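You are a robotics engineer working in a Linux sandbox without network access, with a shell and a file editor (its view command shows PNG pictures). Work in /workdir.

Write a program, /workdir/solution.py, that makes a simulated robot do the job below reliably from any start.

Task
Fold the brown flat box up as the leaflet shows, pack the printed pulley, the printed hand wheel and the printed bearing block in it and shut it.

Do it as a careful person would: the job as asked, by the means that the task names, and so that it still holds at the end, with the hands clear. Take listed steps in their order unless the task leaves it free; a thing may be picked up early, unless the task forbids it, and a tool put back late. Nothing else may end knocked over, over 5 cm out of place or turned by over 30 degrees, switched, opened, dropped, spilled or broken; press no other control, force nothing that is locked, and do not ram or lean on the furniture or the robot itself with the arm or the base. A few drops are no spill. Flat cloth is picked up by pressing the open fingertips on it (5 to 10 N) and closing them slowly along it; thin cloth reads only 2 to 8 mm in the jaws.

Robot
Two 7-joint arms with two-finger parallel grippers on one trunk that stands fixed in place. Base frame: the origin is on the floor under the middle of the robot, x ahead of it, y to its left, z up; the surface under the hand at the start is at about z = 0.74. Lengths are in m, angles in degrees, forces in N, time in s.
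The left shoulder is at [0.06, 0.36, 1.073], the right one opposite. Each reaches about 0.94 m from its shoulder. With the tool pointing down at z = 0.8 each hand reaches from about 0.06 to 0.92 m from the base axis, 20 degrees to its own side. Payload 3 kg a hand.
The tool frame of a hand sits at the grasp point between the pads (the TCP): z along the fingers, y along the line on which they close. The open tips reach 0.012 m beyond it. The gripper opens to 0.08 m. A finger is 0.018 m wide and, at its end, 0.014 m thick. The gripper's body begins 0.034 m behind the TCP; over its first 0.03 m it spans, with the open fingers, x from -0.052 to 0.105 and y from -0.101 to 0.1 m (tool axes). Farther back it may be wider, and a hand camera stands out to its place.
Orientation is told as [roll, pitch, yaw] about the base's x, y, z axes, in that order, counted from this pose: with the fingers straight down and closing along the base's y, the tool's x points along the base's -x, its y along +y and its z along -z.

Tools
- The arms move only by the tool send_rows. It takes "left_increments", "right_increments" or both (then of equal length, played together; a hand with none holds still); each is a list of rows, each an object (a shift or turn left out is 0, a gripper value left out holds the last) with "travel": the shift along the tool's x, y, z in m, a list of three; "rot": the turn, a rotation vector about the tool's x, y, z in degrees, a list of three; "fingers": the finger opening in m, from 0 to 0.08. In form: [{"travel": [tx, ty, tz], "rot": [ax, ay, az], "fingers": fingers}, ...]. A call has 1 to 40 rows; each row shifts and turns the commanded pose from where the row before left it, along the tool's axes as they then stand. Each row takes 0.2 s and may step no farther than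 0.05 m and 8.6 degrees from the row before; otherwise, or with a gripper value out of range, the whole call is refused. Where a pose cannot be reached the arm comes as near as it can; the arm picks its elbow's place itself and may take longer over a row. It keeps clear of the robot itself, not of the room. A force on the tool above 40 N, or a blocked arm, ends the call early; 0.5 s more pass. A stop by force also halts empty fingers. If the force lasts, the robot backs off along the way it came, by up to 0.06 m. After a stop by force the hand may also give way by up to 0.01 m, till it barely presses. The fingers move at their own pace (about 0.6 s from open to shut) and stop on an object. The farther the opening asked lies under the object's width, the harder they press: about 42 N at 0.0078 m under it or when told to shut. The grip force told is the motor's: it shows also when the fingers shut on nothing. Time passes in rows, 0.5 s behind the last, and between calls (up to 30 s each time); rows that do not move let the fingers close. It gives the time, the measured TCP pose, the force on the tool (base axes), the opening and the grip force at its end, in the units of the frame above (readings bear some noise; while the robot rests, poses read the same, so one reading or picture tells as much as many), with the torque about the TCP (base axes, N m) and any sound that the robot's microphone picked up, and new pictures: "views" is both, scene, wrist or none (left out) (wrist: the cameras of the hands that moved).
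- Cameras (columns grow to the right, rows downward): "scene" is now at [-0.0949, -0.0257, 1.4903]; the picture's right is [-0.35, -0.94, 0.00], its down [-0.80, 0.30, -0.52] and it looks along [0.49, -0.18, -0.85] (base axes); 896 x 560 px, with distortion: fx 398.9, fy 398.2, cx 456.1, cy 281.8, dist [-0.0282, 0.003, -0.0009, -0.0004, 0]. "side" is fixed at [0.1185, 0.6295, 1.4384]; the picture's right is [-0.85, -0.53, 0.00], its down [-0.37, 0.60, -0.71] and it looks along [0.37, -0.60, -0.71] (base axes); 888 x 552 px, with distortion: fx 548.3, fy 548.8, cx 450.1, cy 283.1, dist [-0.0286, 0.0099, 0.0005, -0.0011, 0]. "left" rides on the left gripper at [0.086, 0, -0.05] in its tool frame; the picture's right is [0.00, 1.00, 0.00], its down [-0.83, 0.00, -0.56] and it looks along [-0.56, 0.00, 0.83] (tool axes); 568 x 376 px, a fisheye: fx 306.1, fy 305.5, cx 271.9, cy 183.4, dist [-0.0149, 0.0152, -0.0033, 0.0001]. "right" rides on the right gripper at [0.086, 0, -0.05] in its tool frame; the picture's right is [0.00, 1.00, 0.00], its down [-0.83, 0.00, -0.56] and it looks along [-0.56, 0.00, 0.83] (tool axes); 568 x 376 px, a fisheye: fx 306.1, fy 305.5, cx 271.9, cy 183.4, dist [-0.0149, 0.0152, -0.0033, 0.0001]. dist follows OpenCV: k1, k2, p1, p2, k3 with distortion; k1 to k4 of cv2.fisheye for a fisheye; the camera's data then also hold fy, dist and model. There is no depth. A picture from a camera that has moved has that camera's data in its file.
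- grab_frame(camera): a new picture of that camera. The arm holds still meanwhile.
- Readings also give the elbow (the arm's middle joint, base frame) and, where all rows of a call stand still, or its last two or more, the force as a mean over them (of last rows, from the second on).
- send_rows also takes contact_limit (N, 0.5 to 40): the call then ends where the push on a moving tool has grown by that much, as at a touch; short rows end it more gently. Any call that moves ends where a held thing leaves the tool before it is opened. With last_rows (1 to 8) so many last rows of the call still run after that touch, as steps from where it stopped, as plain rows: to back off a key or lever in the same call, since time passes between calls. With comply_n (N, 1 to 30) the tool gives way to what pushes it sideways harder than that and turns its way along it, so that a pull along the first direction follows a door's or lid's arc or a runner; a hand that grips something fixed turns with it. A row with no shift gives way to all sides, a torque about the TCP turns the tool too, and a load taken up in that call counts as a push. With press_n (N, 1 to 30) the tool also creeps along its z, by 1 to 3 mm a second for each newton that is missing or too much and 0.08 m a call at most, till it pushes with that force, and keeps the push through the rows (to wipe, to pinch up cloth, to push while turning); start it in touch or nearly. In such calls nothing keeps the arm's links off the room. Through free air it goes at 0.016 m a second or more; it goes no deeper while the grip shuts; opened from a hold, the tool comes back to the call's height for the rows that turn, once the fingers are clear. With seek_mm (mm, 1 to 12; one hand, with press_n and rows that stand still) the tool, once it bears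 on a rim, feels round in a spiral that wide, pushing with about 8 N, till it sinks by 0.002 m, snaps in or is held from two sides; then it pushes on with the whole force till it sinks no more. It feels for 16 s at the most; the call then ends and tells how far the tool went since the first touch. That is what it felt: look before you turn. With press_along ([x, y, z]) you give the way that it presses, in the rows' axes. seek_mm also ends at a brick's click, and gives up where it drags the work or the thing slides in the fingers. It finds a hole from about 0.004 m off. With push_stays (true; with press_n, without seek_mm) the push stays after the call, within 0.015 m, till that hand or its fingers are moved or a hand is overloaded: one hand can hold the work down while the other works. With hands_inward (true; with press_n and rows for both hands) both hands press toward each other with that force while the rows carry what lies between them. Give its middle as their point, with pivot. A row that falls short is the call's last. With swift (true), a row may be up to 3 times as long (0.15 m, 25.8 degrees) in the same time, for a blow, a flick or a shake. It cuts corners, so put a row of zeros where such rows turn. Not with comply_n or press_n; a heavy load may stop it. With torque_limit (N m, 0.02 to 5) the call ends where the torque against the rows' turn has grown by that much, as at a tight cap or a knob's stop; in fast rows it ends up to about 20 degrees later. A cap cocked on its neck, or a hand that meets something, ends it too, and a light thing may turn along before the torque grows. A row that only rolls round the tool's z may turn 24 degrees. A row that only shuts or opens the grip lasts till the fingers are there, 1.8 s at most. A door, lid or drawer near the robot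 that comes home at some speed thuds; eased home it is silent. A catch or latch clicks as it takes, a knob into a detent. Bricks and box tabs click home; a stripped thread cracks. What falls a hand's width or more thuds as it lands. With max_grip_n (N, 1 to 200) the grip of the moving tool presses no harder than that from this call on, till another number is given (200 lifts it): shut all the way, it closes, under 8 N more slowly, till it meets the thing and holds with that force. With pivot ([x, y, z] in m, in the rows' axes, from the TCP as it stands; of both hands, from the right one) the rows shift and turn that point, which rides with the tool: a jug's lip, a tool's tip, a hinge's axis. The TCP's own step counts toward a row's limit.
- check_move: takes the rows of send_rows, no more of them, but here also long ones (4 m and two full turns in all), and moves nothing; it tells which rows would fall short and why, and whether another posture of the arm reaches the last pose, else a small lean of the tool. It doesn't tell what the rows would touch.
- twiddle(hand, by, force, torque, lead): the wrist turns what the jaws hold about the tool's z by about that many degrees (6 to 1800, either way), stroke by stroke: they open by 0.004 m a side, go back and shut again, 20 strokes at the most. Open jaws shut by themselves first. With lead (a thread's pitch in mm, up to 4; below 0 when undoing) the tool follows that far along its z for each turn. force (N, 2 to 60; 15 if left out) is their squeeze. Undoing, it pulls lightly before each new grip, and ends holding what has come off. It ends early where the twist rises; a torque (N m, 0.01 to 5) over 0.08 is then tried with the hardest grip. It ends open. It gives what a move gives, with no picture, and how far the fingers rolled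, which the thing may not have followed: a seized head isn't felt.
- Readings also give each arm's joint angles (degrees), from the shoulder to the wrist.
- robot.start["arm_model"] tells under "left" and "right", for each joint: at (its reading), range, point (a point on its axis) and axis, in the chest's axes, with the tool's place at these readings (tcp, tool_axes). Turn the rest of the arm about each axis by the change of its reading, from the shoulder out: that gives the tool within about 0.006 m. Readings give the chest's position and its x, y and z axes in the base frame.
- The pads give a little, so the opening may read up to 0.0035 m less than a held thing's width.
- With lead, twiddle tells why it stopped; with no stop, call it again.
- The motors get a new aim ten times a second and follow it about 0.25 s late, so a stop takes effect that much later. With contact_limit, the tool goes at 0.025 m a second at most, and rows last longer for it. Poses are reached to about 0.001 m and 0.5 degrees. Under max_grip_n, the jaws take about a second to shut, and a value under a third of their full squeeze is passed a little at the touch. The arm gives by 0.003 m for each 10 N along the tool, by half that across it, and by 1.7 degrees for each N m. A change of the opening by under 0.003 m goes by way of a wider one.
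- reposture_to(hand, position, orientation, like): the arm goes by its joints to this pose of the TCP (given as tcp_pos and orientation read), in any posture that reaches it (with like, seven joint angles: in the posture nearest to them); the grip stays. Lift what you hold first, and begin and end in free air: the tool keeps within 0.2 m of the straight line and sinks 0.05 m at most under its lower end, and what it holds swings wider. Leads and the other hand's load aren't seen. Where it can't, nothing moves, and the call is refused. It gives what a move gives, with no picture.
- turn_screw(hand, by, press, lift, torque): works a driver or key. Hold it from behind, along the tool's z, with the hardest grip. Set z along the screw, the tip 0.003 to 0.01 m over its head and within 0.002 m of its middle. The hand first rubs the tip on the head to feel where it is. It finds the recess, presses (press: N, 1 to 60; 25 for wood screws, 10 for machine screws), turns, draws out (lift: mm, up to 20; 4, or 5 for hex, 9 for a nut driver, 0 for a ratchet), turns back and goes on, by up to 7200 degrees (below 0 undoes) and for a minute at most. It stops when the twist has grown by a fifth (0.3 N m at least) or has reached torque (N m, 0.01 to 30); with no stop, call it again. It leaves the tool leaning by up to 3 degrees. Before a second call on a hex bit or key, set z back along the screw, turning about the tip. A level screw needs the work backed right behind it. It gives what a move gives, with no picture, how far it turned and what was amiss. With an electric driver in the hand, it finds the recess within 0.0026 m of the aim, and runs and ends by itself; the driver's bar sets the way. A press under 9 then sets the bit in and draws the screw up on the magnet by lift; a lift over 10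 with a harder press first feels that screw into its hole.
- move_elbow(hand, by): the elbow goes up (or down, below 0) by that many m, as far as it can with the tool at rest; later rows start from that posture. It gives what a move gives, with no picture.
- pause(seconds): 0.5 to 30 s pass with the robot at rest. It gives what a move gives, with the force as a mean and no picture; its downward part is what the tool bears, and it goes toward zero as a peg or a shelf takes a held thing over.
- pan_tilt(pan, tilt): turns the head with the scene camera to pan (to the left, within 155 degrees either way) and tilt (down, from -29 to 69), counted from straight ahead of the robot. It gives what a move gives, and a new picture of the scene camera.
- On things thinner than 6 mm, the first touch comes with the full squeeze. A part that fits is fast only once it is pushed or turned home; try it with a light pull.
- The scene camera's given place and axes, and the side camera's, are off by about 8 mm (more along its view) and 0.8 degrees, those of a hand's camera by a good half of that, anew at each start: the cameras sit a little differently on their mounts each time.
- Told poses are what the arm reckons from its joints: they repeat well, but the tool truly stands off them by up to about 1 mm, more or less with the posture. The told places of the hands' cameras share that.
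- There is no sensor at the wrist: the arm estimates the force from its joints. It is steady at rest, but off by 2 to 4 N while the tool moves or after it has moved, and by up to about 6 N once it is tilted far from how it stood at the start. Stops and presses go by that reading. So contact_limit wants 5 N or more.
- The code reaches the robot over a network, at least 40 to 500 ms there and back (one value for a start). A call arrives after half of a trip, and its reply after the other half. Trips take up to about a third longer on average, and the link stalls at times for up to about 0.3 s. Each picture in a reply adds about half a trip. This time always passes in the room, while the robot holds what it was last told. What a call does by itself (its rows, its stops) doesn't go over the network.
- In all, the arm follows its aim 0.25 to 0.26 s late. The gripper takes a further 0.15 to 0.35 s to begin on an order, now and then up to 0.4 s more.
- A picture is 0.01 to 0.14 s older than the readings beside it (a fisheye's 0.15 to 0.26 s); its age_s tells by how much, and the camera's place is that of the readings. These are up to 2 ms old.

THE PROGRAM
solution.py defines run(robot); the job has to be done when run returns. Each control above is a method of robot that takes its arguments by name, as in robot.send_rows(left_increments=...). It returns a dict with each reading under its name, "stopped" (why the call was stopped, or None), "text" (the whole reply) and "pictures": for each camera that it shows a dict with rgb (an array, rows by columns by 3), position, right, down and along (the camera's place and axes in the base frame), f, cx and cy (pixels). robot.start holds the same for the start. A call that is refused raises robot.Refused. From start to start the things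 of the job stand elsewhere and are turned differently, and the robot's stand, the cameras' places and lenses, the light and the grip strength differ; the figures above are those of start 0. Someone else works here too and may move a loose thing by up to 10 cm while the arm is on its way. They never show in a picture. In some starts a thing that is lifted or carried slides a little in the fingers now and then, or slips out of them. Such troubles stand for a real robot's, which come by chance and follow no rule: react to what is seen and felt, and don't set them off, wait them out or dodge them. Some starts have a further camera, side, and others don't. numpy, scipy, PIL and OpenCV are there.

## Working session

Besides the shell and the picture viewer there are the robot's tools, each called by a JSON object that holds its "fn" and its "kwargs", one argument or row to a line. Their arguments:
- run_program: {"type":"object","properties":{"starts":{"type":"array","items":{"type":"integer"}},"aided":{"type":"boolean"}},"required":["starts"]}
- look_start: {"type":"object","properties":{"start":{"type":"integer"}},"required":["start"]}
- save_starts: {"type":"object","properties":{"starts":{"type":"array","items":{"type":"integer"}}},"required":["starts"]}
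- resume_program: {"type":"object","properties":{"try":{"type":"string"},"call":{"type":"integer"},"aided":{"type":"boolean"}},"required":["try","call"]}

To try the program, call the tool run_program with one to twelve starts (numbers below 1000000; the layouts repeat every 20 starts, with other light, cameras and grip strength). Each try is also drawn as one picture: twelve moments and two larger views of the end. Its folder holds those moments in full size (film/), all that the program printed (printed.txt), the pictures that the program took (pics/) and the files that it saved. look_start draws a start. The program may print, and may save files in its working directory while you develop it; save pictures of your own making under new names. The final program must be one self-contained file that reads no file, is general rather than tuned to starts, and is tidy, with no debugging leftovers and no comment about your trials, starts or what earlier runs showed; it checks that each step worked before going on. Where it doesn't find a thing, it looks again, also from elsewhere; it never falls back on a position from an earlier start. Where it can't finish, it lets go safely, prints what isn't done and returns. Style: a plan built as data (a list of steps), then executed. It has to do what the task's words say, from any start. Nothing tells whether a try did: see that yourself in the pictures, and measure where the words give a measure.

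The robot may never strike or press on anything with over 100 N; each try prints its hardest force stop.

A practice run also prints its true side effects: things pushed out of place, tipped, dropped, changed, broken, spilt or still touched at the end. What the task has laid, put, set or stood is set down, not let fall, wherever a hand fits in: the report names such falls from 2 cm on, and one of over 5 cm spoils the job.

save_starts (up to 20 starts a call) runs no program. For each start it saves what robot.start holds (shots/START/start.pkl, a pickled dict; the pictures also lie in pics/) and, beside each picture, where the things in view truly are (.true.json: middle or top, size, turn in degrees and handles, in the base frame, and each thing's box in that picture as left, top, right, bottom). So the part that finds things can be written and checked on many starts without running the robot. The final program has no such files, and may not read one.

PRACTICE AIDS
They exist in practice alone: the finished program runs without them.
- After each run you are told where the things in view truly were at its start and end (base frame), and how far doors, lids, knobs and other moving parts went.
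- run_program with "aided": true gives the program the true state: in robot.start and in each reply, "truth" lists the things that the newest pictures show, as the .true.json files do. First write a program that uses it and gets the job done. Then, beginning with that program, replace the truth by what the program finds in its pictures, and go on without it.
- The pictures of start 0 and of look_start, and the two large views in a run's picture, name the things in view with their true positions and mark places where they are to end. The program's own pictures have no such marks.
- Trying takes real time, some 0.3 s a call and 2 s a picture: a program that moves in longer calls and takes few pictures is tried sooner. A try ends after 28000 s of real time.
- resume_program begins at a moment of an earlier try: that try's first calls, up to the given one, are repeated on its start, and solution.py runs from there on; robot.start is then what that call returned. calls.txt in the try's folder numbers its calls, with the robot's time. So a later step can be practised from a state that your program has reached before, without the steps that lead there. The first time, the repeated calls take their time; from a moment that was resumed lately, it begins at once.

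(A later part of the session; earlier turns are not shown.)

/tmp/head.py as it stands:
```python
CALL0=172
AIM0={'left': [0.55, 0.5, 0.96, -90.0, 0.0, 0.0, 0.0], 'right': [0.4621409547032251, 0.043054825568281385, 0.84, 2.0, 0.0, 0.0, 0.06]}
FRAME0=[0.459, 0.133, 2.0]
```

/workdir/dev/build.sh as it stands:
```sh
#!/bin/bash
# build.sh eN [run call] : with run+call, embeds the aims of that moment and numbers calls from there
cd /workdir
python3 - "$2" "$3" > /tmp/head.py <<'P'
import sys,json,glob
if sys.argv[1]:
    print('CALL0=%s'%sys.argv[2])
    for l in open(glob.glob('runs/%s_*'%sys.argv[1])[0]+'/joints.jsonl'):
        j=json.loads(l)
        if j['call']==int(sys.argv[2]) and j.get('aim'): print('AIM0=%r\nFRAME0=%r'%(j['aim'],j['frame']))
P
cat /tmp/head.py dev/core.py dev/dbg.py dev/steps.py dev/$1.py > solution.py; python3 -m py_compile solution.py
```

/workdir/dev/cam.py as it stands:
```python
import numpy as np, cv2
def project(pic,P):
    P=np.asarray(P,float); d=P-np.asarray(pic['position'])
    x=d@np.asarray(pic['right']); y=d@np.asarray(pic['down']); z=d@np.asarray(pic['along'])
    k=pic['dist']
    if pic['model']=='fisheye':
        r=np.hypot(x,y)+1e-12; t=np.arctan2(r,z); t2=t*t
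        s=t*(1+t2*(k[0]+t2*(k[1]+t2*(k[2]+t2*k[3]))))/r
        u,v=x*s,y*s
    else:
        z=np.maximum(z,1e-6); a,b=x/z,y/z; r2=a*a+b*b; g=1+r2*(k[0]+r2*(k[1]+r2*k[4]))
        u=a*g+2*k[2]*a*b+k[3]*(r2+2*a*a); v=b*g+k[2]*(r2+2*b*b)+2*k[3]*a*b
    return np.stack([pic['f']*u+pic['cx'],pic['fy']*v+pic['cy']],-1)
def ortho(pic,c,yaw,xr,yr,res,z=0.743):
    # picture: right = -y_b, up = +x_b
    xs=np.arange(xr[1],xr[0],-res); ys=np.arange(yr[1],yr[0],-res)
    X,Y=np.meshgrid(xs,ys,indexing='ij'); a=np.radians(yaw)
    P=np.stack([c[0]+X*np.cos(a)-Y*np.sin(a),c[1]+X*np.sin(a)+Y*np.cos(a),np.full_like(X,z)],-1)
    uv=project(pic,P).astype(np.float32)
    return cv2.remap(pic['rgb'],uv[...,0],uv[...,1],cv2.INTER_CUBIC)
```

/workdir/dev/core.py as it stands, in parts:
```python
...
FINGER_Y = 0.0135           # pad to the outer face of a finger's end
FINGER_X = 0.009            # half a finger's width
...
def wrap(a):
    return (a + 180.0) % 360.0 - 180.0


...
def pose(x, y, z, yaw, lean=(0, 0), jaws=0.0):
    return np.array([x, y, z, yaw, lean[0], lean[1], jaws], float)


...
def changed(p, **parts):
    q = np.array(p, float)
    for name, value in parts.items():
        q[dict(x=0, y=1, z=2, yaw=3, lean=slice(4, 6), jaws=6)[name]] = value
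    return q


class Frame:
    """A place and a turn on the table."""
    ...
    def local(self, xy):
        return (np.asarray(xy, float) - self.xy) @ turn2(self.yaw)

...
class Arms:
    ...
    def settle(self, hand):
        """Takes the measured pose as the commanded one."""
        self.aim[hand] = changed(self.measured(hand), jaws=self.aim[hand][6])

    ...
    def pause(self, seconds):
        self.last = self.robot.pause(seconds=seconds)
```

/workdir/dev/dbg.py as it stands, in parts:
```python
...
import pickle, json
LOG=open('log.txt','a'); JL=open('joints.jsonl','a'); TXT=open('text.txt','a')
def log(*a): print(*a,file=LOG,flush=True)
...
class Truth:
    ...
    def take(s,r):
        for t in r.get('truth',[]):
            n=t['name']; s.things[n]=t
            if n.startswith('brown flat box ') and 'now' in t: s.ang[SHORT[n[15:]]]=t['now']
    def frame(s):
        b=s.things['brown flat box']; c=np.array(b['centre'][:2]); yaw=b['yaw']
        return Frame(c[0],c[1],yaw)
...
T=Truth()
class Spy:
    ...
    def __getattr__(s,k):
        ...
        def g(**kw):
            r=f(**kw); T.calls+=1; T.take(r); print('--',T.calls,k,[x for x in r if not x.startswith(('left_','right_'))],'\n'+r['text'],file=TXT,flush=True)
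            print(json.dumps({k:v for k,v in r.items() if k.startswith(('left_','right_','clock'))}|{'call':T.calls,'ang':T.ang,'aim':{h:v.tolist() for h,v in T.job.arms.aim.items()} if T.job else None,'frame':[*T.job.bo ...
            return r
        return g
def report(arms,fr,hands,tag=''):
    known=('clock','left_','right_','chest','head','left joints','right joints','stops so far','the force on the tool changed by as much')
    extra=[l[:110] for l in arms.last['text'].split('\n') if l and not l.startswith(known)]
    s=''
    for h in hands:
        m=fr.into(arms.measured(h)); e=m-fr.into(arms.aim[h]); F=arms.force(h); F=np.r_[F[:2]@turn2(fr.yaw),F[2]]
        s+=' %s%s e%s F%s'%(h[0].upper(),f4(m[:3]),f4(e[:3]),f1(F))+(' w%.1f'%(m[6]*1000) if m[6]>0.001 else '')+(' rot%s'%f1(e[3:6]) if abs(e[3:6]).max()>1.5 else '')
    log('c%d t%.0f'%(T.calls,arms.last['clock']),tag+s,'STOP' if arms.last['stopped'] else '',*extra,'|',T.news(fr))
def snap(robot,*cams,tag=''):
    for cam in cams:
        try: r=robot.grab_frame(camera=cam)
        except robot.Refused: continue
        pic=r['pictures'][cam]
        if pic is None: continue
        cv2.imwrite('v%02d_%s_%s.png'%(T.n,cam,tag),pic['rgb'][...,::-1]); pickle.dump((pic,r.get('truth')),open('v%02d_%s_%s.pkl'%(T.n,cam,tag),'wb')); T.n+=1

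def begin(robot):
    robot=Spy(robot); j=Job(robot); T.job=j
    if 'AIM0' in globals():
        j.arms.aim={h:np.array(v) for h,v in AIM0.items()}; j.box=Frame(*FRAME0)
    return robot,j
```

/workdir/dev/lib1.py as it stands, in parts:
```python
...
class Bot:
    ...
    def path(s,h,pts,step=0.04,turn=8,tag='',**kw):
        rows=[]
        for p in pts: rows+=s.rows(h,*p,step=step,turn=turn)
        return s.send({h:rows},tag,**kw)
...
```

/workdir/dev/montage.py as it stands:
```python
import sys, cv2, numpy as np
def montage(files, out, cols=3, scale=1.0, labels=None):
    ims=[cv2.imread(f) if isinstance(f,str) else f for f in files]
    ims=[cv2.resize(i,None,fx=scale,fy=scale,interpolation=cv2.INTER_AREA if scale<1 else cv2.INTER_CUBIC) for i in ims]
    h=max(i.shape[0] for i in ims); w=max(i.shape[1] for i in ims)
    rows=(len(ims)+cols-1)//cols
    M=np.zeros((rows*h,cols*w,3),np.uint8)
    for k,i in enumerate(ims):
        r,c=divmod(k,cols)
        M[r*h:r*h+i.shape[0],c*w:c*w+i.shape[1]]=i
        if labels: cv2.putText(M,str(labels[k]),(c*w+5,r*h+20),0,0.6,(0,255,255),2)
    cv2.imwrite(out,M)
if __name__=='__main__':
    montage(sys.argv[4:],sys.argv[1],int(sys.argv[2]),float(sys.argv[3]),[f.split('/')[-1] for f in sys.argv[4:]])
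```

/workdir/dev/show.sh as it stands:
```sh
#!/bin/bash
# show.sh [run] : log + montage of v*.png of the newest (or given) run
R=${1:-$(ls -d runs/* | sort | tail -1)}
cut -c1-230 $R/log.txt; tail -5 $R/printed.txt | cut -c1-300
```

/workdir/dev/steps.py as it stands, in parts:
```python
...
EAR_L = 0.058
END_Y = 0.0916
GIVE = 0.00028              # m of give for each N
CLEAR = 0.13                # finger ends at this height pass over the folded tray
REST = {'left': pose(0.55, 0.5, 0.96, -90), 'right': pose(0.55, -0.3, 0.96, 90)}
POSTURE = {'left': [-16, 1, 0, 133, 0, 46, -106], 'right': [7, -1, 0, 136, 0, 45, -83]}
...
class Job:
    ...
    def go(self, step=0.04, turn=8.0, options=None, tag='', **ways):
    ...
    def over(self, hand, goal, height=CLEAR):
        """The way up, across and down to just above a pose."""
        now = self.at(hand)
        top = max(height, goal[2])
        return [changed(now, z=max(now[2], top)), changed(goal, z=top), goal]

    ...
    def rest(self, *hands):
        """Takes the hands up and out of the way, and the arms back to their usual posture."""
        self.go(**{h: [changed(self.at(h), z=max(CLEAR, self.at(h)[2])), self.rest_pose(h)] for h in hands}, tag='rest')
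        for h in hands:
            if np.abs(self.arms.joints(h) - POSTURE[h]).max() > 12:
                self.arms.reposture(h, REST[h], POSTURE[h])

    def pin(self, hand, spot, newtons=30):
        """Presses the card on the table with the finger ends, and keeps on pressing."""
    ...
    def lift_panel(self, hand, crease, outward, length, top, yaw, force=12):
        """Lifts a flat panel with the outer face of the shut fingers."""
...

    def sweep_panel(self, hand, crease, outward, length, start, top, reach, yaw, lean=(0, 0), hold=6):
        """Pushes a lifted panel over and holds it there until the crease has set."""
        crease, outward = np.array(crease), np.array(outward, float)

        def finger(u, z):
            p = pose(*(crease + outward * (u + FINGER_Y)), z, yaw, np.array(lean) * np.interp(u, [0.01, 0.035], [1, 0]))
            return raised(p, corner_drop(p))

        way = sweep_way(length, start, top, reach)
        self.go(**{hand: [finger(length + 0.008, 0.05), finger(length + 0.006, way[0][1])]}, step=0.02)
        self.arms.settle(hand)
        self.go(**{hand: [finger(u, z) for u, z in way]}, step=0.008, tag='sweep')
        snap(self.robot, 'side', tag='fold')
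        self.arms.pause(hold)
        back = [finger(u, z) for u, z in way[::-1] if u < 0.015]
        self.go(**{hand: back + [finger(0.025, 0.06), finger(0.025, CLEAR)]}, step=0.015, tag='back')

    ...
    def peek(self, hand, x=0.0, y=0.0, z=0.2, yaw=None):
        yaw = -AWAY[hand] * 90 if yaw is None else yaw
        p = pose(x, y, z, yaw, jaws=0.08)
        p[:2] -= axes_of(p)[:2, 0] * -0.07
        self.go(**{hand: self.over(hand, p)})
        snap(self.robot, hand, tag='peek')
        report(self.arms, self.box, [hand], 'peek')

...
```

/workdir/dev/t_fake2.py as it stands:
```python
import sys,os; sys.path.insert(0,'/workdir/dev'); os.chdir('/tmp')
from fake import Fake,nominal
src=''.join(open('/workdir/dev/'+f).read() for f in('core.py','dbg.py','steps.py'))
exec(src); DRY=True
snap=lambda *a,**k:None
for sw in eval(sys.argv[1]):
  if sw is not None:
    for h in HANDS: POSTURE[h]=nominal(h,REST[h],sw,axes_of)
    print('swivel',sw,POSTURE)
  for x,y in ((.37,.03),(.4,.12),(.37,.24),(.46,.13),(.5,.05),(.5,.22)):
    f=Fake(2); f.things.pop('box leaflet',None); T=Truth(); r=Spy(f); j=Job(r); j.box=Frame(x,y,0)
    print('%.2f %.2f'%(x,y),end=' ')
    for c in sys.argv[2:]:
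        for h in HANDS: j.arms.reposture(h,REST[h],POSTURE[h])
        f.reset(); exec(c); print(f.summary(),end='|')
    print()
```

```bash
cd /workdir; dev/show.sh
```

```text
c173 t307 down R[-19.3 -89.9 14.1] e[0.7 -0.4 0.1] F[1 -0 0] w29.9  | Lbe=87 Lfe=90 Ls=88 Rbe=86 Rfe=90 Rs=88 box=[2 -2 1] y0 t0 fw=90 in=106 top=70
c174 t308 w15 R[-19.5 -90.4 13.9] e[0.5 -0.9 -0.1] F[1 -1 0] w15.0  | 
c175 t310 w10.5 R[-19.5 -90.3 13.9] e[0.5 -0.8 -0.1] F[1 -1 0] w11.5  | box=[2 -3 1] y0 t0
c176 t311  R[-19.5 -90.3 14.0] e[0.5 -0.8 0.0] F[1 -1 0] w11.5  | 
69.8 106.7
c177 t312 press R[-19.2 -90.0 12.2] e[0.8 -0.5 3.2] F[-0 -3 8] w11.5  | box=[2 -3 0] y0 t0
69.9 106.8
c178 t313 press R[-19.3 -90.1 9.9] e[0.7 -0.6 3.9] F[0 -4 9] w11.7  | box=[2 -3 1] y0 t0
70.0 106.8
c179 t314 press R[-19.1 -90.1 9.9] e[0.9 -0.6 6.9] F[-2 -6 16] w11.7  | 
70.0 106.8
c180 t315 pinch R[-19.2 -90.5 10.0] e[0.0 0.0 0.0] F[0 -2 2] w9.2 STOP stopped in row 1 (right hand): the force on the tool passed its limit at 40 N (the readings are from after the | box=[2 -2 1] y0 t0 in=108 top=72
    j.go(right=[P(0.003,0.006)],step=0.002,tag='pinch'); log(T.ang['top'],T.ang['in'])
    ~~~~^^^^^^^^^^^^^^^^^^^^^^^^^^^^^^^^^^^^^^^^^^^^^^^
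  File "solution.py", line 274, in go
    raise Trouble('a move was cut short')
<run_path>.Trouble: a move was cut short
```

```bash
cd /workdir
python3 - <<'E'
s=open('dev/dbg.py').read()
if 'TXT' not in s:
    s=s.replace("JL=open('joints.jsonl','a')","JL=open('joints.jsonl','a'); TXT=open('text.txt','a')")
    s=s.replace("T.calls+=1; T.take(r)\n","T.calls+=1; T.take(r); print('--',T.calls,k,[x for x in r if not x.startswith(('left_','right_'))],'\\n'+r['text'],file=TXT,flush=True)\n")
open('dev/dbg.py','w').write(s)
import sys,pickle,glob,cv2,numpy as np
sys.path.insert(0,'dev')
from cam import *
out=[]
for f in ['runs/026_start2/v01_right_peek.pkl']+sorted(glob.glob('runs/011_start10/v0*.pkl'))+sorted(glob.glob('runs/002_start0/blank*.pkl')):
    d=pickle.load(open(f,'rb'))
    if not isinstance(d,tuple): print(f,type(d),list(d)[:8]); continue
    pic,tr=d
    b=[t for t in tr if t['name']=='brown flat box']
    if not b: continue
    b=b[0]; a=np.radians(b['yaw']); s=np.array(b['centre'])+[0.085*np.sin(a),-0.085*np.cos(a),0]
    print(f,pic['model'],'dist to slots %.3f'%np.linalg.norm(s-pic['position']),project(pic,s).round())
E
```

```text
runs/026_start2/v01_right_peek.pkl fisheye dist to slots 0.292 [272. 143.]
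runs/011_start10/v00_scene_.pkl <class 'dict'> ['position', 'right', 'down', 'along', 'f', 'cx', 'cy', 'fy']
runs/011_start10/v01_left_.pkl <class 'dict'> ['position', 'right', 'down', 'along', 'f', 'cx', 'cy', 'fy']
runs/011_start10/v02_left_.pkl <class 'dict'> ['position', 'right', 'down', 'along', 'f', 'cx', 'cy', 'fy']
runs/011_start10/v03_left_.pkl <class 'dict'> ['position', 'right', 'down', 'along', 'f', 'cx', 'cy', 'fy']
runs/011_start10/v04_right_.pkl <class 'dict'> ['position', 'right', 'down', 'along', 'f', 'cx', 'cy', 'fy']
runs/011_start10/v05_right_.pkl <class 'dict'> ['position', 'right', 'down', 'along', 'f', 'cx', 'cy', 'fy']
runs/011_start10/v06_left_.pkl <class 'dict'> ['position', 'right', 'down', 'along', 'f', 'cx', 'cy', 'fy']
runs/011_start10/v07_side_.pkl <class 'dict'> ['position', 'right', 'down', 'along', 'f', 'cx', 'cy', 'fy']
runs/011_start10/v08_scene_.pkl <class 'dict'> ['position', 'right', 'down', 'along', 'f', 'cx', 'cy', 'fy']
runs/002_start0/blank0.pkl <class 'dict'> ['position', 'right', 'down', 'along', 'f', 'cx', 'cy', 'fy']
runs/002_start0/blank1.pkl <class 'dict'> ['position', 'right', 'down', 'along', 'f', 'cx', 'cy', 'fy']
runs/002_start0/blank2.pkl <class 'dict'> ['position', 'right', 'down', 'along', 'f', 'cx', 'cy', 'fy']
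runs/002_start0/blank3.pkl <class 'dict'> ['position', 'right', 'down', 'along', 'f', 'cx', 'cy', 'fy']
```

```bash
cd /workdir; python3 - <<'E'
import sys,pickle,glob,cv2,numpy as np
sys.path.insert(0,'dev')
from cam import *
from montage import montage
a=cv2.imread('runs/026_start2/v01_right_peek.png')[110:180,190:360]
ims=[cv2.resize(a,None,fx=3.3,fy=3.3,interpolation=cv2.INTER_CUBIC)]
for k in (2,3,4): ims.append(pickle.load(open(glob.glob('runs/011_start10/v0%d*.pkl'%k)[0],'rb'))['rgb'][...,::-1].copy())
montage(ims,'/tmp/m.png',2)
E
```

```text
(no output)
```

View /tmp/m.png

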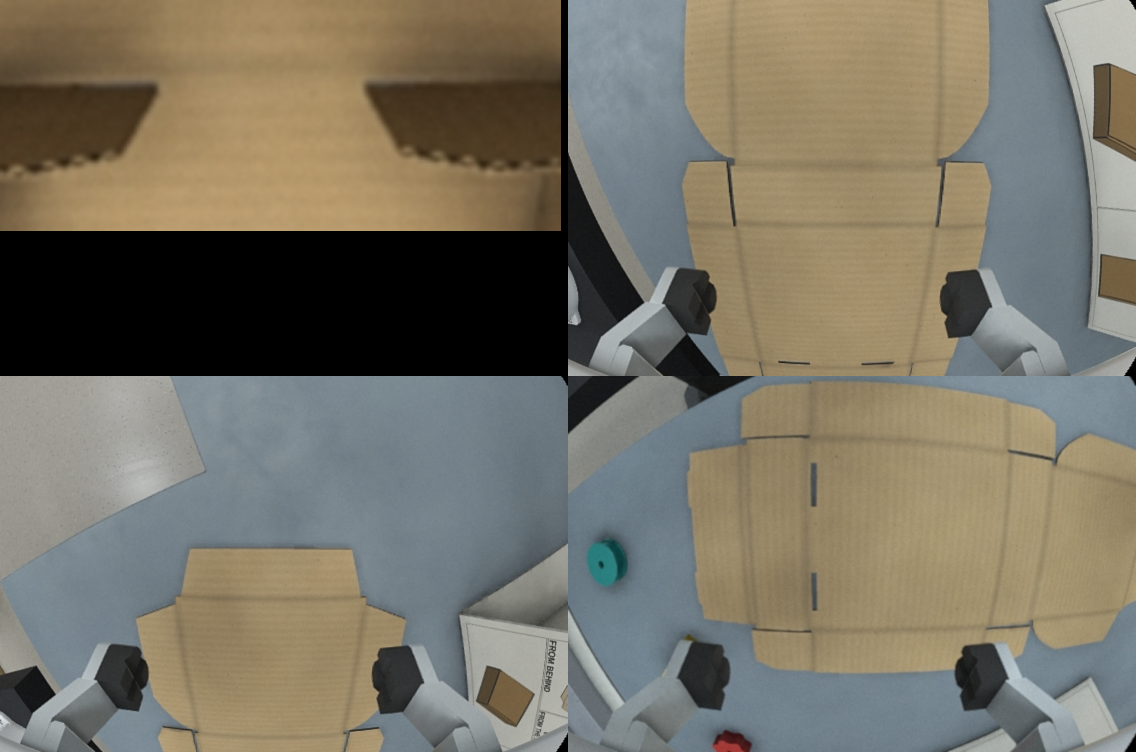

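```bash
cd /workdir; python3 - <<'E'
import sys,pickle,glob,cv2,numpy as np,json
sys.path.insert(0,'dev')
from cam import *
pic=pickle.load(open(glob.glob('runs/011_start10/v04*.pkl')[0],'rb'))
T={t['name']:t for f in glob.glob('shots/10/pics/*.true.json') for t in json.load(open(f))['things']}
b=T['brown flat box']; print(b)
res=0.00025
im=ortho(pic,b['centre'],b['yaw'],(-0.01,0.15),(-0.215,-0.05),res)
cv2.imwrite('/tmp/m.png',im[...,::-1])
ys=np.arange(-0.05,-0.215,-res); xs=np.arange(0.15,-0.01,-res)
g=im.astype(float); c=(g[...,0]-g[...,2]); v=g.mean(-1)
for x0,x1 in((0.04,0.055),(-0.005,0.02)):
    m=(xs>x0)&(xs<x1); pc=c[m].mean(0); pv=v[m].mean(0)
    print(x0,x1)
    for lo,hi in((-0.098,-0.076),(-0.208,-0.192)):
        k=np.where((ys>lo)&(ys<hi))[0][::4]
        print(' '.join('%.0f:%.0f/%.0f'%(ys[i]*1000,pc[i],pv[i]) for i in k))
E
```

```text
{'name': 'brown flat box', 'centre': [0.456, 0.218, 0.741], 'size': [0.173, 0.183, 0.003], 'yaw': -20.0, 'tilt': 0, 'foot_top_z': [0.74, 0.743], 'box': [62, -109, 279, 110]}
0.04 0.055
-76:48/125 -77:48/124 -78:48/123 -79:47/124 -80:47/125 -81:43/126 -82:33/118 -83:16/97 -84:-1/77 -85:-8/71 -86:-3/74 -87:13/87 -88:28/105 -89:37/114 -90:39/111 -91:39/108 -92:37/106 -93:38/107 -94:40/109 -95:40/110 -96:42/112 -97:42/114
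-192:49/127 -193:49/128 -194:48/126 -195:48/125 -196:48/125 -197:48/127 -198:48/129 -199:47/129 -200:43/131 -201:34/130 -202:18/125 -203:2/118 -204:-12/115 -205:-19/115 -206:-23/116 -207:-23/118
-0.005 0.02
-76:49/127 -77:48/127 -78:48/126 -79:48/127 -80:49/129 -81:49/129 -82:48/129 -83:47/127 -84:47/127 -85:46/125 -86:46/124 -87:45/123 -88:44/121 -89:43/118 -90:41/115 -91:41/114 -92:41/116 -93:41/116 -94:42/117 -95:43/120 -96:45/123 -97:46/125
-192:50/134 -193:49/133 -194:49/132 -195:49/132 -196:48/133 -197:42/135 -198:28/135 -199:9/126 -200:-9/119 -201:-19/118 -202:-23/119 -203:-25/121 -204:-25/122 -205:-25/123 -206:-26/124 -207:-26/125
```

View /tmp/m.png

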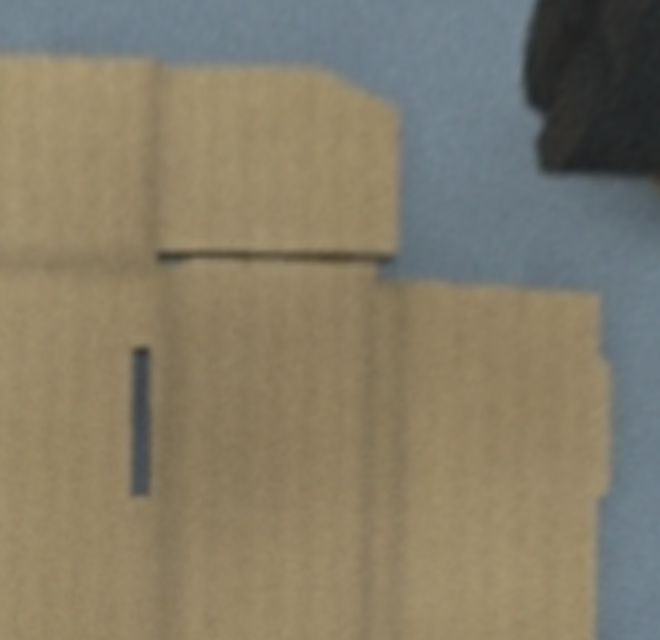

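```bash
cd /workdir; cat > dev/e5.py <<'E'

def run(robot):
    robot,j=begin(robot)
    def P(z,jaws): return pose(0,-0.0895,z,0,(0,0),jaws)
    def A(): log('    ',T.ang['fw'],T.ang['top'],T.ang['in'],j.arms.last['right_grasp_force'])
    j.go(right=[P(0.012,0)],step=0.004,tag='pinch'); A()
    for g in (14,9,6):
        j.go(right=[P(0.012,0)]*5,options=dict(max_grip_n=g),tag='g%d'%g); A()
    for z in (0.008,0.005,0.002):
        j.go(right=[P(z,0)],step=0.002,tag='press'); A()
    j.go(right=[P(0.012,0)],step=0.004,tag='ease'); A()
    j.go(right=[P(0.014,0.05)],options=dict(max_grip_n=200),tag='open'); A()
    j.go(right=[P(0.1,0.05)],step=0.02,tag='up'); A()
    j.peek('right',0,0.04,0.08)
    j.rest('right')
E
dev/build.sh e5 028 166
```

```text
(no output)
```

{"fn": "resume_program", "kwargs": {
  "try": "028_start2",
  "call": 166,
  "aided": true
}}

```text
start 2: the program ran to its end; ended at 318 s after 13 calls; force stops 0; side effects: none; picture: runs/030_start2/film.png
truly, at the start (base frame, m): brown flat box middle [0.466, 0.125, 0.741], turned 25.0 degrees; printed pulley middle [0.415, -0.152, 0.75], turned 15.0 degrees; brown flat box inside top [0.465, 0.127, 0.743], turned 25.0 degrees; printed hand wheel middle [0.559, -0.13, 0.75], turned 149.0 degrees; printed bearing block middle [0.698, -0.115, 0.75], turned -3.0 degrees; brown flat box right side middle [0.568, 0.172, 0.741], turned to -0.0 degrees (shut 90.0, open 0.0); brown flat box right back ear middle [0.519, 0.278, 0.741], turned to 0.0 degrees (shut 90.0, open 0.0); brown flat box back wall middle [0.417, 0.232, 0.741], turned to -0.0 degrees (shut 90.0, open 0.0); brown flat box right front ear middle [0.616, 0.065, 0.741], turned to -0.0 degrees (shut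 90.0, open 0.0); brown flat box front wall middle [0.514, 0.018, 0.741], turned to -0.0 degrees (shut 90.0, open 0.0); cloth tray middle [0.6, -0.36, 0.76], turned -90.0 degrees; brown flat box right lid wing middle [0.462, 0.379, 0.741], turned to 0.0 degrees (shut 90.0, open 0.0); brown flat box wall top middle [0.526, -0.008, 0.741], turned to -0.0 degrees (shut 90.0, open 0.0); brown flat box left side middle [0.364, 0.078, 0.741], turned to 0.0 degrees (shut 90.0, open 0.0); brown flat box lid middle [0.37, 0.334, 0.741], turned to -0.0 degrees (shut 90.0, open 0.0); brown flat box left back ear middle [0.315, 0.185, 0.741], turned to 0.0 degrees (shut 90.0, open 0.0)
truly, at the end (base frame, m): brown flat box middle [0.461, 0.13, 0.742], turned 2.0 degrees; printed pulley middle [0.415, -0.152, 0.75], turned 15.0 degrees; brown flat box inside top [0.461, 0.131, 0.743], turned 2.0 degrees; printed hand wheel middle [0.559, -0.13, 0.75], turned 149.0 degrees; printed bearing block middle [0.698, -0.115, 0.75], turned -3.0 degrees; cloth tray middle [0.6, -0.36, 0.76], turned -90.0 degrees; brown flat box lid flap middle [0.45, 0.466, 0.742], turned to -0.1 degrees (shut 90.0, open 0.0); brown flat box right lid wing middle [0.555, 0.365, 0.742], turned to 0.2 degrees (shut 90.0, open 0.0); brown flat box lid middle [0.454, 0.359, 0.742], turned to 0.2 degrees (shut 90.0, open 0.0); brown flat box left lid wing middle [0.352, 0.359, 0.742], turned to 0.2 degrees (shut 90.0, open 0.0); brown flat box right back ear middle [0.517, 0.221, 0.768], turned to 86.5 degrees (shut 90.0, open 0.0); brown flat box back wall middle [0.457, 0.247, 0.742], turned to -0.2 degrees (shut 90.0, open 0.0); brown flat box left back ear middle [0.399, 0.217, 0.768], turned to 87.4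 degrees (shut 90.0, open 0.0); brown flat box wall top middle [0.464, 0.041, 0.793], turned to 74.2 degrees (shut 90.0, open 0.0); brown flat box right front ear middle [0.522, 0.043, 0.768], turned to 89.6 degrees (shut 90.0, open 0.0); box leaflet middle [0.841, 0.249, 0.873], turned -107.0 degrees
truly, parts that move: brown flat box right side turns from 90 (shut) to 0 (open) degrees: -0 at the start, -0 to 90.9 on the way, 88.5 at the end; brown flat box right back ear turns from 90 (shut) to 0 (open) degrees: 0 at the start, 0 to 87.5 on the way, 86.5 at the end; brown flat box back wall turns from 90 (shut) to 0 (open) degrees: -0 at the start, -0.2 to 0.9 on the way, -0.2 at the end; brown flat box right front ear turns from 90 (shut) to 0 (open) degrees: -0 at the start, -0 to 98.4 on the way, 89.6 at the end; brown flat box front wall turns from 90 (shut) to 0 (open) degrees: -0 at the start, -0 to 90.7 on the way, 89.7 at the end; brown flat box right lid wing turns from 90 (shut) to 0 (open) degrees: 0 at the start, 0 to 0.2 on the way, 0.2 at the end; brown flat box wall top turns from 90 (shut) to 0 (open) degrees: -0 at the start, -0 to 98.5 on the way, 74.2 at the end; brown flat box left side turns from 90 (shut) to 0 (open) degrees: 0 at the start, 0 to 90.6 on the way, 88.5 at the end
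```

```bash
cd /workdir; dev/show.sh; R=$(ls -d runs/* | sort | tail -1); head -24 $R/text.txt | cut -c1-200; grep -n -i -E "click|sound|heard" $R/text.txt | cut -c1-200
```

```text
c167 t299 pinch R[0.3 -90.6 12.1] e[0.3 -1.1 0.1] F[-0 -1 2] w10.1  | Lbe=88 Lfe=90 Ls=88 Rbe=87 Rfe=90 Rs=88 box=[2 -3 1] y0 t0 fw=90 in=109 top=70
     89.8 69.6 109.1 22.0
c168 t301 g14 R[0.2 -90.6 11.8] e[0.2 -1.1 -0.2] F[-1 -1 1] w9.2  | box=[1 -2 1] y0 t0 top=71
     89.9 71.0 109.2 18.1
c169 t302 g9 R[0.2 -90.6 11.7] e[0.2 -1.1 -0.3] F[-0 -1 1] w9.2  | 
     89.9 71.0 109.1 18.4
c170 t304 g6 R[0.2 -90.6 11.7] e[0.2 -1.1 -0.3] F[-0 -1 1] w9.2  | 
     89.9 71.0 109.1 18.3
c171 t305 press R[0.1 -90.1 11.3] e[0.1 -0.6 3.3] F[-3 -3 8] w9.2  | box=[2 -2 1] y0 t0
     89.9 71.1 109.0 18.1
c172 t306 press R[0.5 -89.9 11.3] e[0.5 -0.4 6.3] F[-5 -5 14] w9.2  | 
     89.9 71.2 108.9 18.9
c173 t307 press R[0.8 -89.6 11.0] e[0.8 -0.1 9.0] F[-5 -7 20] w9.2  | box=[2 -1 1] y0 t0 in=107 top=73
     90.0 72.9 107.3 18.7
c174 t308 ease R[0.1 -90.8 11.6] e[0.1 -1.3 -0.4] F[0 -1 0] w9.2  | box=[2 -3 1] y0 t0 in=107
     89.8 73.6 106.6 18.6
c175 t309 open R[0.3 -89.8 13.2] e[0.3 -0.3 -0.8] F[0 -1 -0] w49.5  | in=105 top=74
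     89.7 74.2 104.7 0.1
c176 t311 up R[0.3 -90.4 100.0] e[0.3 -0.9 0.0] F[-0 -1 0] w49.5  | 
     89.7 74.2 104.7 0.0
c178 t315 peek R[0.4 -30.9 79.3] e[0.4 -0.9 -0.7] F[1 -1 1] w79.6  | 
c179 t318 rest R[76.2 -437.6 218.8] e[0.4 -1.7 -1.2] F[-0 -0 -0]  | 
-- 167 send_rows ['stopped', 'text', 'clock', "right joints allow a turn about the tool's z of", 'chest position', 'chest axes', 'head pan, tilt', 'truth', 'pictures'] 
clock: 299.2
left_tcp_pos: [0.5505, 0.5, 0.972]
left_orientation: [-0.2, 0.0, -90.0]
left_ft_force: [-0.2, 0.1, -0.2]
left_ft_torque: [0.07, 0.05, -0.01]
left_gripper_width: 0.0
left_grasp_force: 25.0
left_joint angles: [-24.3, 1.3, 8.4, 132.9, -0.3, 46.0, -105.7]
left_elbow: [0.1461, 0.386, 1.387]
right_tcp_pos: [0.4625, 0.0423, 0.7641]
right_orientation: [0.6, 0.1, 1.9]
right_ft_force: [-0.1, -1.3, 1.8]
right_ft_torque: [0.19, 0.31, -0.13]
right_gripper_width: 0.0101
right_grasp_force: 22.0
right_joint angles: [38.9, 34.7, 5.4, 121.2, -6.3, 24.1, 47.3]
right_elbow: [0.2481, -0.1992, 1.2859]
right joints allow a turn about the tool's z of: [110.0, -290.0]
chest position: [0.0001, -0.0001, 1.073]
chest axes: [[1.0, 0.0, 0.0], [0.0, 1.0, 0.0001], [0.0, -0.0001, 1.0]]
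head pan, tilt: [-4.4, 53.0]
-- 168 send_rows ['stopped', 'text', 'clock', "right joints allow a turn about the tool's z of", 'chest position', 'chest axes', 'head pan, tilt', 'truth', 'pictures'] 
clock: 300.8
```

```bash
cd /workdir; cat > dev/e5.py <<'E'

def run(robot):
    robot,j=begin(robot); snap(robot,'right'); j.box=T.frame()
    def P(z): return pose(0,-0.088,z,90,(0,0),0)
    def A(): log('    ',T.ang['fw'],T.ang['top'],T.ang['in'])
    j.go(right=[P(0.1),P(0.06)],step=0.02,tag='down'); A()
    for z in (0.053,0.050,0.047,0.045):
        j.go(right=[P(z)],step=0.002,tag='press'); A()
    j.arms.pause(2); A()
    j.go(right=[P(0.06),P(0.1)],step=0.01,tag='up'); A()
    j.peek('right',0,0.04,0.08)
    j.rest('right')
E
dev/build.sh e5 030 176
```

```text
(no output)
```

{"fn": "resume_program", "kwargs": {
  "try": "030_start2",
  "call": 176,
  "aided": true
}}

```text
start 2: the program ran to its end; ended at 330 s after 12 calls; force stops 0; side effects: none; picture: runs/031_start2/film.png
truly, at the start (base frame, m): brown flat box middle [0.466, 0.125, 0.741], turned 25.0 degrees; printed pulley middle [0.415, -0.152, 0.75], turned 15.0 degrees; brown flat box inside top [0.465, 0.127, 0.743], turned 25.0 degrees; printed hand wheel middle [0.559, -0.13, 0.75], turned 149.0 degrees; printed bearing block middle [0.698, -0.115, 0.75], turned -3.0 degrees; brown flat box right side middle [0.568, 0.172, 0.741], turned to -0.0 degrees (shut 90.0, open 0.0); brown flat box right back ear middle [0.519, 0.278, 0.741], turned to 0.0 degrees (shut 90.0, open 0.0); brown flat box back wall middle [0.417, 0.232, 0.741], turned to -0.0 degrees (shut 90.0, open 0.0); brown flat box right front ear middle [0.616, 0.065, 0.741], turned to -0.0 degrees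 (shut 90.0, open 0.0); brown flat box front wall middle [0.514, 0.018, 0.741], turned to -0.0 degrees (shut 90.0, open 0.0); cloth tray middle [0.6, -0.36, 0.76], turned -90.0 degrees; brown flat box right lid wing middle [0.462, 0.379, 0.741], turned to 0.0 degrees (shut 90.0, open 0.0); brown flat box wall top middle [0.526, -0.008, 0.741], turned to -0.0 degrees (shut 90.0, open 0.0); brown flat box left side middle [0.364, 0.078, 0.741], turned to 0.0 degrees (shut 90.0, open 0.0); brown flat box lid middle [0.37, 0.334, 0.741], turned to -0.0 degrees (shut 90.0, open 0.0); brown flat box left back ear middle [0.315, 0.185, 0.741], turned to 0.0 degrees (shut 90.0, open 0.0)
truly, at the end (base frame, m): brown flat box middle [0.461, 0.13, 0.742], turned 2.0 degrees; printed pulley middle [0.415, -0.152, 0.75], turned 15.0 degrees; brown flat box inside top [0.461, 0.131, 0.743], turned 2.0 degrees; printed hand wheel middle [0.559, -0.13, 0.75], turned 149.0 degrees; printed bearing block middle [0.698, -0.115, 0.75], turned -3.0 degrees; cloth tray middle [0.6, -0.36, 0.76], turned -90.0 degrees; brown flat box lid flap middle [0.45, 0.466, 0.742], turned to -0.1 degrees (shut 90.0, open 0.0); brown flat box right lid wing middle [0.556, 0.366, 0.742], turned to 0.2 degrees (shut 90.0, open 0.0); brown flat box lid middle [0.454, 0.359, 0.742], turned to 0.0 degrees (shut 90.0, open 0.0); brown flat box left lid wing middle [0.352, 0.359, 0.742], turned to 0.2 degrees (shut 90.0, open 0.0); brown flat box right back ear middle [0.517, 0.222, 0.767], turned to 86.5 degrees (shut 90.0, open 0.0); brown flat box back wall middle [0.457, 0.247, 0.742], turned to -0.0 degrees (shut 90.0, open 0.0); brown flat box left back ear middle [0.4, 0.217, 0.767], turned to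 87.4 degrees (shut 90.0, open 0.0); brown flat box wall top middle [0.464, 0.041, 0.793], turned to 88.0 degrees (shut 90.0, open 0.0); brown flat box front wall middle [0.464, 0.038, 0.767], turned to 89.4 degrees (shut 90.0, open 0.0); box leaflet middle [0.841, 0.249, 0.873], turned -107.0 degrees
truly, parts that move: brown flat box right side turns from 90 (shut) to 0 (open) degrees: -0 at the start, -0 to 89.5 on the way, 89.1 at the end; brown flat box right back ear turns from 90 (shut) to 0 (open) degrees: 0 at the start, 0 to 86.8 on the way, 86.5 at the end; brown flat box back wall turns from 90 (shut) to 0 (open) degrees: -0 at the start, -0.2 to 0.9 on the way, -0 at the end; brown flat box right front ear turns from 90 (shut) to 0 (open) degrees: -0 at the start, -0 to -0 on the way, -0 at the end; brown flat box front wall turns from 90 (shut) to 0 (open) degrees: -0 at the start, -0 to 90.6 on the way, 89.4 at the end; brown flat box right lid wing turns from 90 (shut) to 0 (open) degrees: 0 at the start, 0 to 0.2 on the way, 0.2 at the end; brown flat box wall top turns from 90 (shut) to 0 (open) degrees: -0 at the start, -0 to 91.3 on the way, 88 at the end; brown flat box left side turns from 90 (shut) to 0 (open) degrees: 0 at the start, 0 to 89.5 on the way, 89.1 at the end
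```

```bash
cd /workdir; dev/show.sh; R=$(ls -d runs/* | sort | tail -1); grep -n -i -E "click|sound|heard" $R/text.txt | cut -c1-200
```

```text
c178 t315 down R[0.0 -88.9 59.8] e[0.0 -0.9 -0.2] F[1 -0 0]  | Lbe=87 Lfe=90 Ls=88 Rbe=86 Rs=88 box=[0 0 1] y0 t0 fw=90 in=105 top=74
     89.7 74.2 104.7
c179 t316 press R[0.1 -88.4 55.0] e[0.1 -0.4 2.0] F[0 -2 6]  heard: click, click | box=[0 0 0] y0 t0 in=98 top=81
     89.7 81.1 98.0
c180 t317 press R[0.0 -87.8 54.8] e[0.0 0.2 4.8] F[-1 -2 11]  | Lfe=91 fw=90
     90.5 81.1 98.0
c181 t318 press R[0.0 -87.6 54.4] e[0.0 0.4 7.4] F[-3 -4 17]  | in=96 top=84
     90.5 83.7 95.5
c182 t319 press R[0.3 -87.5 54.2] e[0.3 0.5 9.2] F[-5 -6 23]  | in=92 top=87
     90.6 86.8 92.4
     90.6 87.9 91.3
c184 t323 up R[-0.0 -88.8 99.2] e[-0.0 -0.8 -0.8] F[-1 -1 0]  | Lfe=90 box=[0 0 1] y0 t0 fw=89 in=91 top=88
     89.4 88.0 91.2
c186 t325 peek R[0.1 -31.0 79.3] e[0.1 -1.0 -0.7] F[2 1 -1] w79.8  | 
c187 t328 rest R[74.7 -433.4 219.1] e[0.8 -0.5 -0.9] F[-1 -0 0]  | 
25:-- 179 send_rows ['stopped', 'text', 'clock', "right joints allow a turn about the tool's z of", 'chest position', 'chest axes', 'head pan, tilt', 'heard', 'truth', 'pictures'] 
47:heard: click, click
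```

```bash
cd /workdir
python3 - <<'E'
s=open('dev/steps.py').read()
s=s.replace("""    def sweep_panel(self, hand, crease, outward, length, start, top, reach, yaw, lean=(0, 0), hold=6):""","""    def sweep_panel(self, hand, crease, outward, length, start, top, reach, yaw, lean=(0, 0), hold=6, face=FINGER_Y):""")
s=s.replace("""            p = pose(*(crease + outward * (u + FINGER_Y)), z, yaw, np.array(lean)""","""            p = pose(*(crease + outward * (u + face)), z, yaw, np.array(lean)""")
s=s.replace("""        snap(self.robot, 'side', tag='fold')
""","")
s+='''
    def pack(self, name, spot):
        part = T.things[name]
        xy, yaw = self.box.local(part['centre'][:2]), part['yaw'] - self.box.yaw
        yaw = wrap(2 * yaw) / 2 if 'block' in name else 0
        grip = pose(*xy, 0.009, yaw, jaws=0.078)
        self.go(right=self.over('right', changed(grip, z=0.04), 0.1), tag='over')
        self.arms.settle('right')
        self.go(right=[grip], step=0.015)
        self.go(right=[changed(grip, jaws=0)], tag='grip')
        width = self.arms.width('right')
        down = pose(*spot, 0.0125, 0)
        self.go(right=self.over('right', changed(down, z=0.025), 0.08), step=0.03, tag='carry')
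        self.go(right=[down], step=0.004, tag='set')
        self.go(right=[changed(down, jaws=width + 0.012)], tag='open')
        self.go(right=[changed(down, jaws=width + 0.012, z=0.09)], step=0.025, tag='up')

    def slide_tray(self, goal):
        grip = pose(0, -0.088, 0.025, 0, jaws=0.035)
        self.go(right=self.over('right', grip, 0.09), step=0.03)
        self.go(right=[changed(grip, jaws=0)], tag='grip')
        self.box = goal
        self.go(right=[changed(grip, jaws=0)], step=0.015, turn=3, tag='slide')
        self.go(right=[grip], tag='open')
        self.go(right=[changed(grip, z=0.09)], tag='up')

    def fold_wing(self, sx, top):
        hold = pose(-sx * 0.03, 0.302, 0.03, 0, (-sx * 12, 18))
        start = pose(sx * (WING_X + WING_L + 0.02), 0.24, 0.06, 90)
        self.go(left=self.over('left', hold), right=self.over('right', changed(start, y=0.22, z=0.1)), tag='over')
        self.pin('left', hold)
        self.go(right=[start])
        self.lift_panel('right', (sx * WING_X, 0.24), (sx, 0), WING_L, 36, 90, 13)
        self.sweep_panel('right', (sx * WING_X, 0.205), (sx, 0), WING_L, 10, top, 0.034, 90, (0, -11))
        self.rest('left', 'right')

    def fold_flap(self, top):
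        hold = pose(0, 0.21, 0.03, 90, (0, -6))
        start = pose(0, FLAP_Y + FLAP_L + 0.02, 0.06, 0)
        self.go(right=self.over('right', hold), left=self.over('left', start), tag='over')
        self.pin('right', hold)
        self.lift_panel('left', (0, FLAP_Y), (0, 1), FLAP_L, 36, 0, 13)
        self.go(left=[changed(start, y=start[1] + 0.02, z=0.1), changed(start, y=start[1] + 0.02, z=0.1, yaw=-90)])
        self.sweep_panel('left', (0, FLAP_Y), (0, 1), FLAP_L, 10, top, 0.034, -90, (0, 20), face=FINGER_X)
        self.rest('left', 'right')
'''
s=s.replace("END_Y = 0.0916\n","END_Y = 0.0916\nWING_X, WING_L = 0.082, 0.043\nFLAP_Y, FLAP_L = 0.3157, 0.0423\n")
open('dev/steps.py','w').write(s)
E
cat > dev/e6.py <<'E'

def run(robot):
    robot,j=begin(robot); snap(robot,'scene'); j.box=T.frame()
    j.peek('right',0.03,-0.28,0.12,0); j.peek('right',0.2,-0.25,0.12,0)
    for name,spot in (('printed pulley',(-0.04,0.026)),('printed hand wheel',(0.04,0.026)),('printed bearing block',(0,-0.028))):
        log(T.things[name]); j.pack(name,spot)
    j.peek('right',0,0.02,0.12,0)
    j.slide_tray(Frame(0.47,-0.08,0)); j.rest('right'); snap(robot,'scene'); j.box=T.frame()
    j.fold_wing(-1,138); snap(robot,'scene'); j.box=T.frame()
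    j.fold_wing(1,138); snap(robot,'scene'); j.box=T.frame()
    j.fold_flap(168); snap(robot,'scene','side'); report(j.arms,j.box,[])
E
sed -i 's/for x,y in ((.37,.03).*/for x,y in eval(os.environ.get("XY","((.37,.03),(.4,.12),(.37,.24),(.46,.13),(.5,.05),(.5,.22))")):/' dev/t_fake2.py
XY="((.38,-.08),(.42,-.1),(.47,-.08),(.5,-.1),(.47,0))" python3 dev/t_fake2.py "(None,)" "j.fold_wing(-1,138)" "j.fold_wing(1,138)" "j.fold_flap(168)"; dev/build.sh e6 031 187
```

```text
0.38 -0.08 c 18 a 52 s 0 j20 w  9|c  1 a  1 s 0 j 1 w  9|c  9 a  9 s 0 j 4 w -7|
0.42 -0.10 c 18 a 54 s 0 j27 w  9|c -9 a -9 s 0 j 8 w  6|c  9 a  9 s 0 j11 w -3|
0.47 -0.08 c 18 a 55 s 0 j31 w 14|c-12 a-12 s 0 j14 w  6|c  9 a  9 s 0 j20 w  4|
0.50 -0.10 c 18 a 57 s 0 j32 w 14|c-14 a-14 s 0 j19 w  2|c  9 a  9 s 0 j26 w  7|
0.47 0.00 c 18 a 52 s 0 j33 w 21|c-14 a-14 s418 j 0 w 12|c  9 a  9 s 0 j20 w  6|
```

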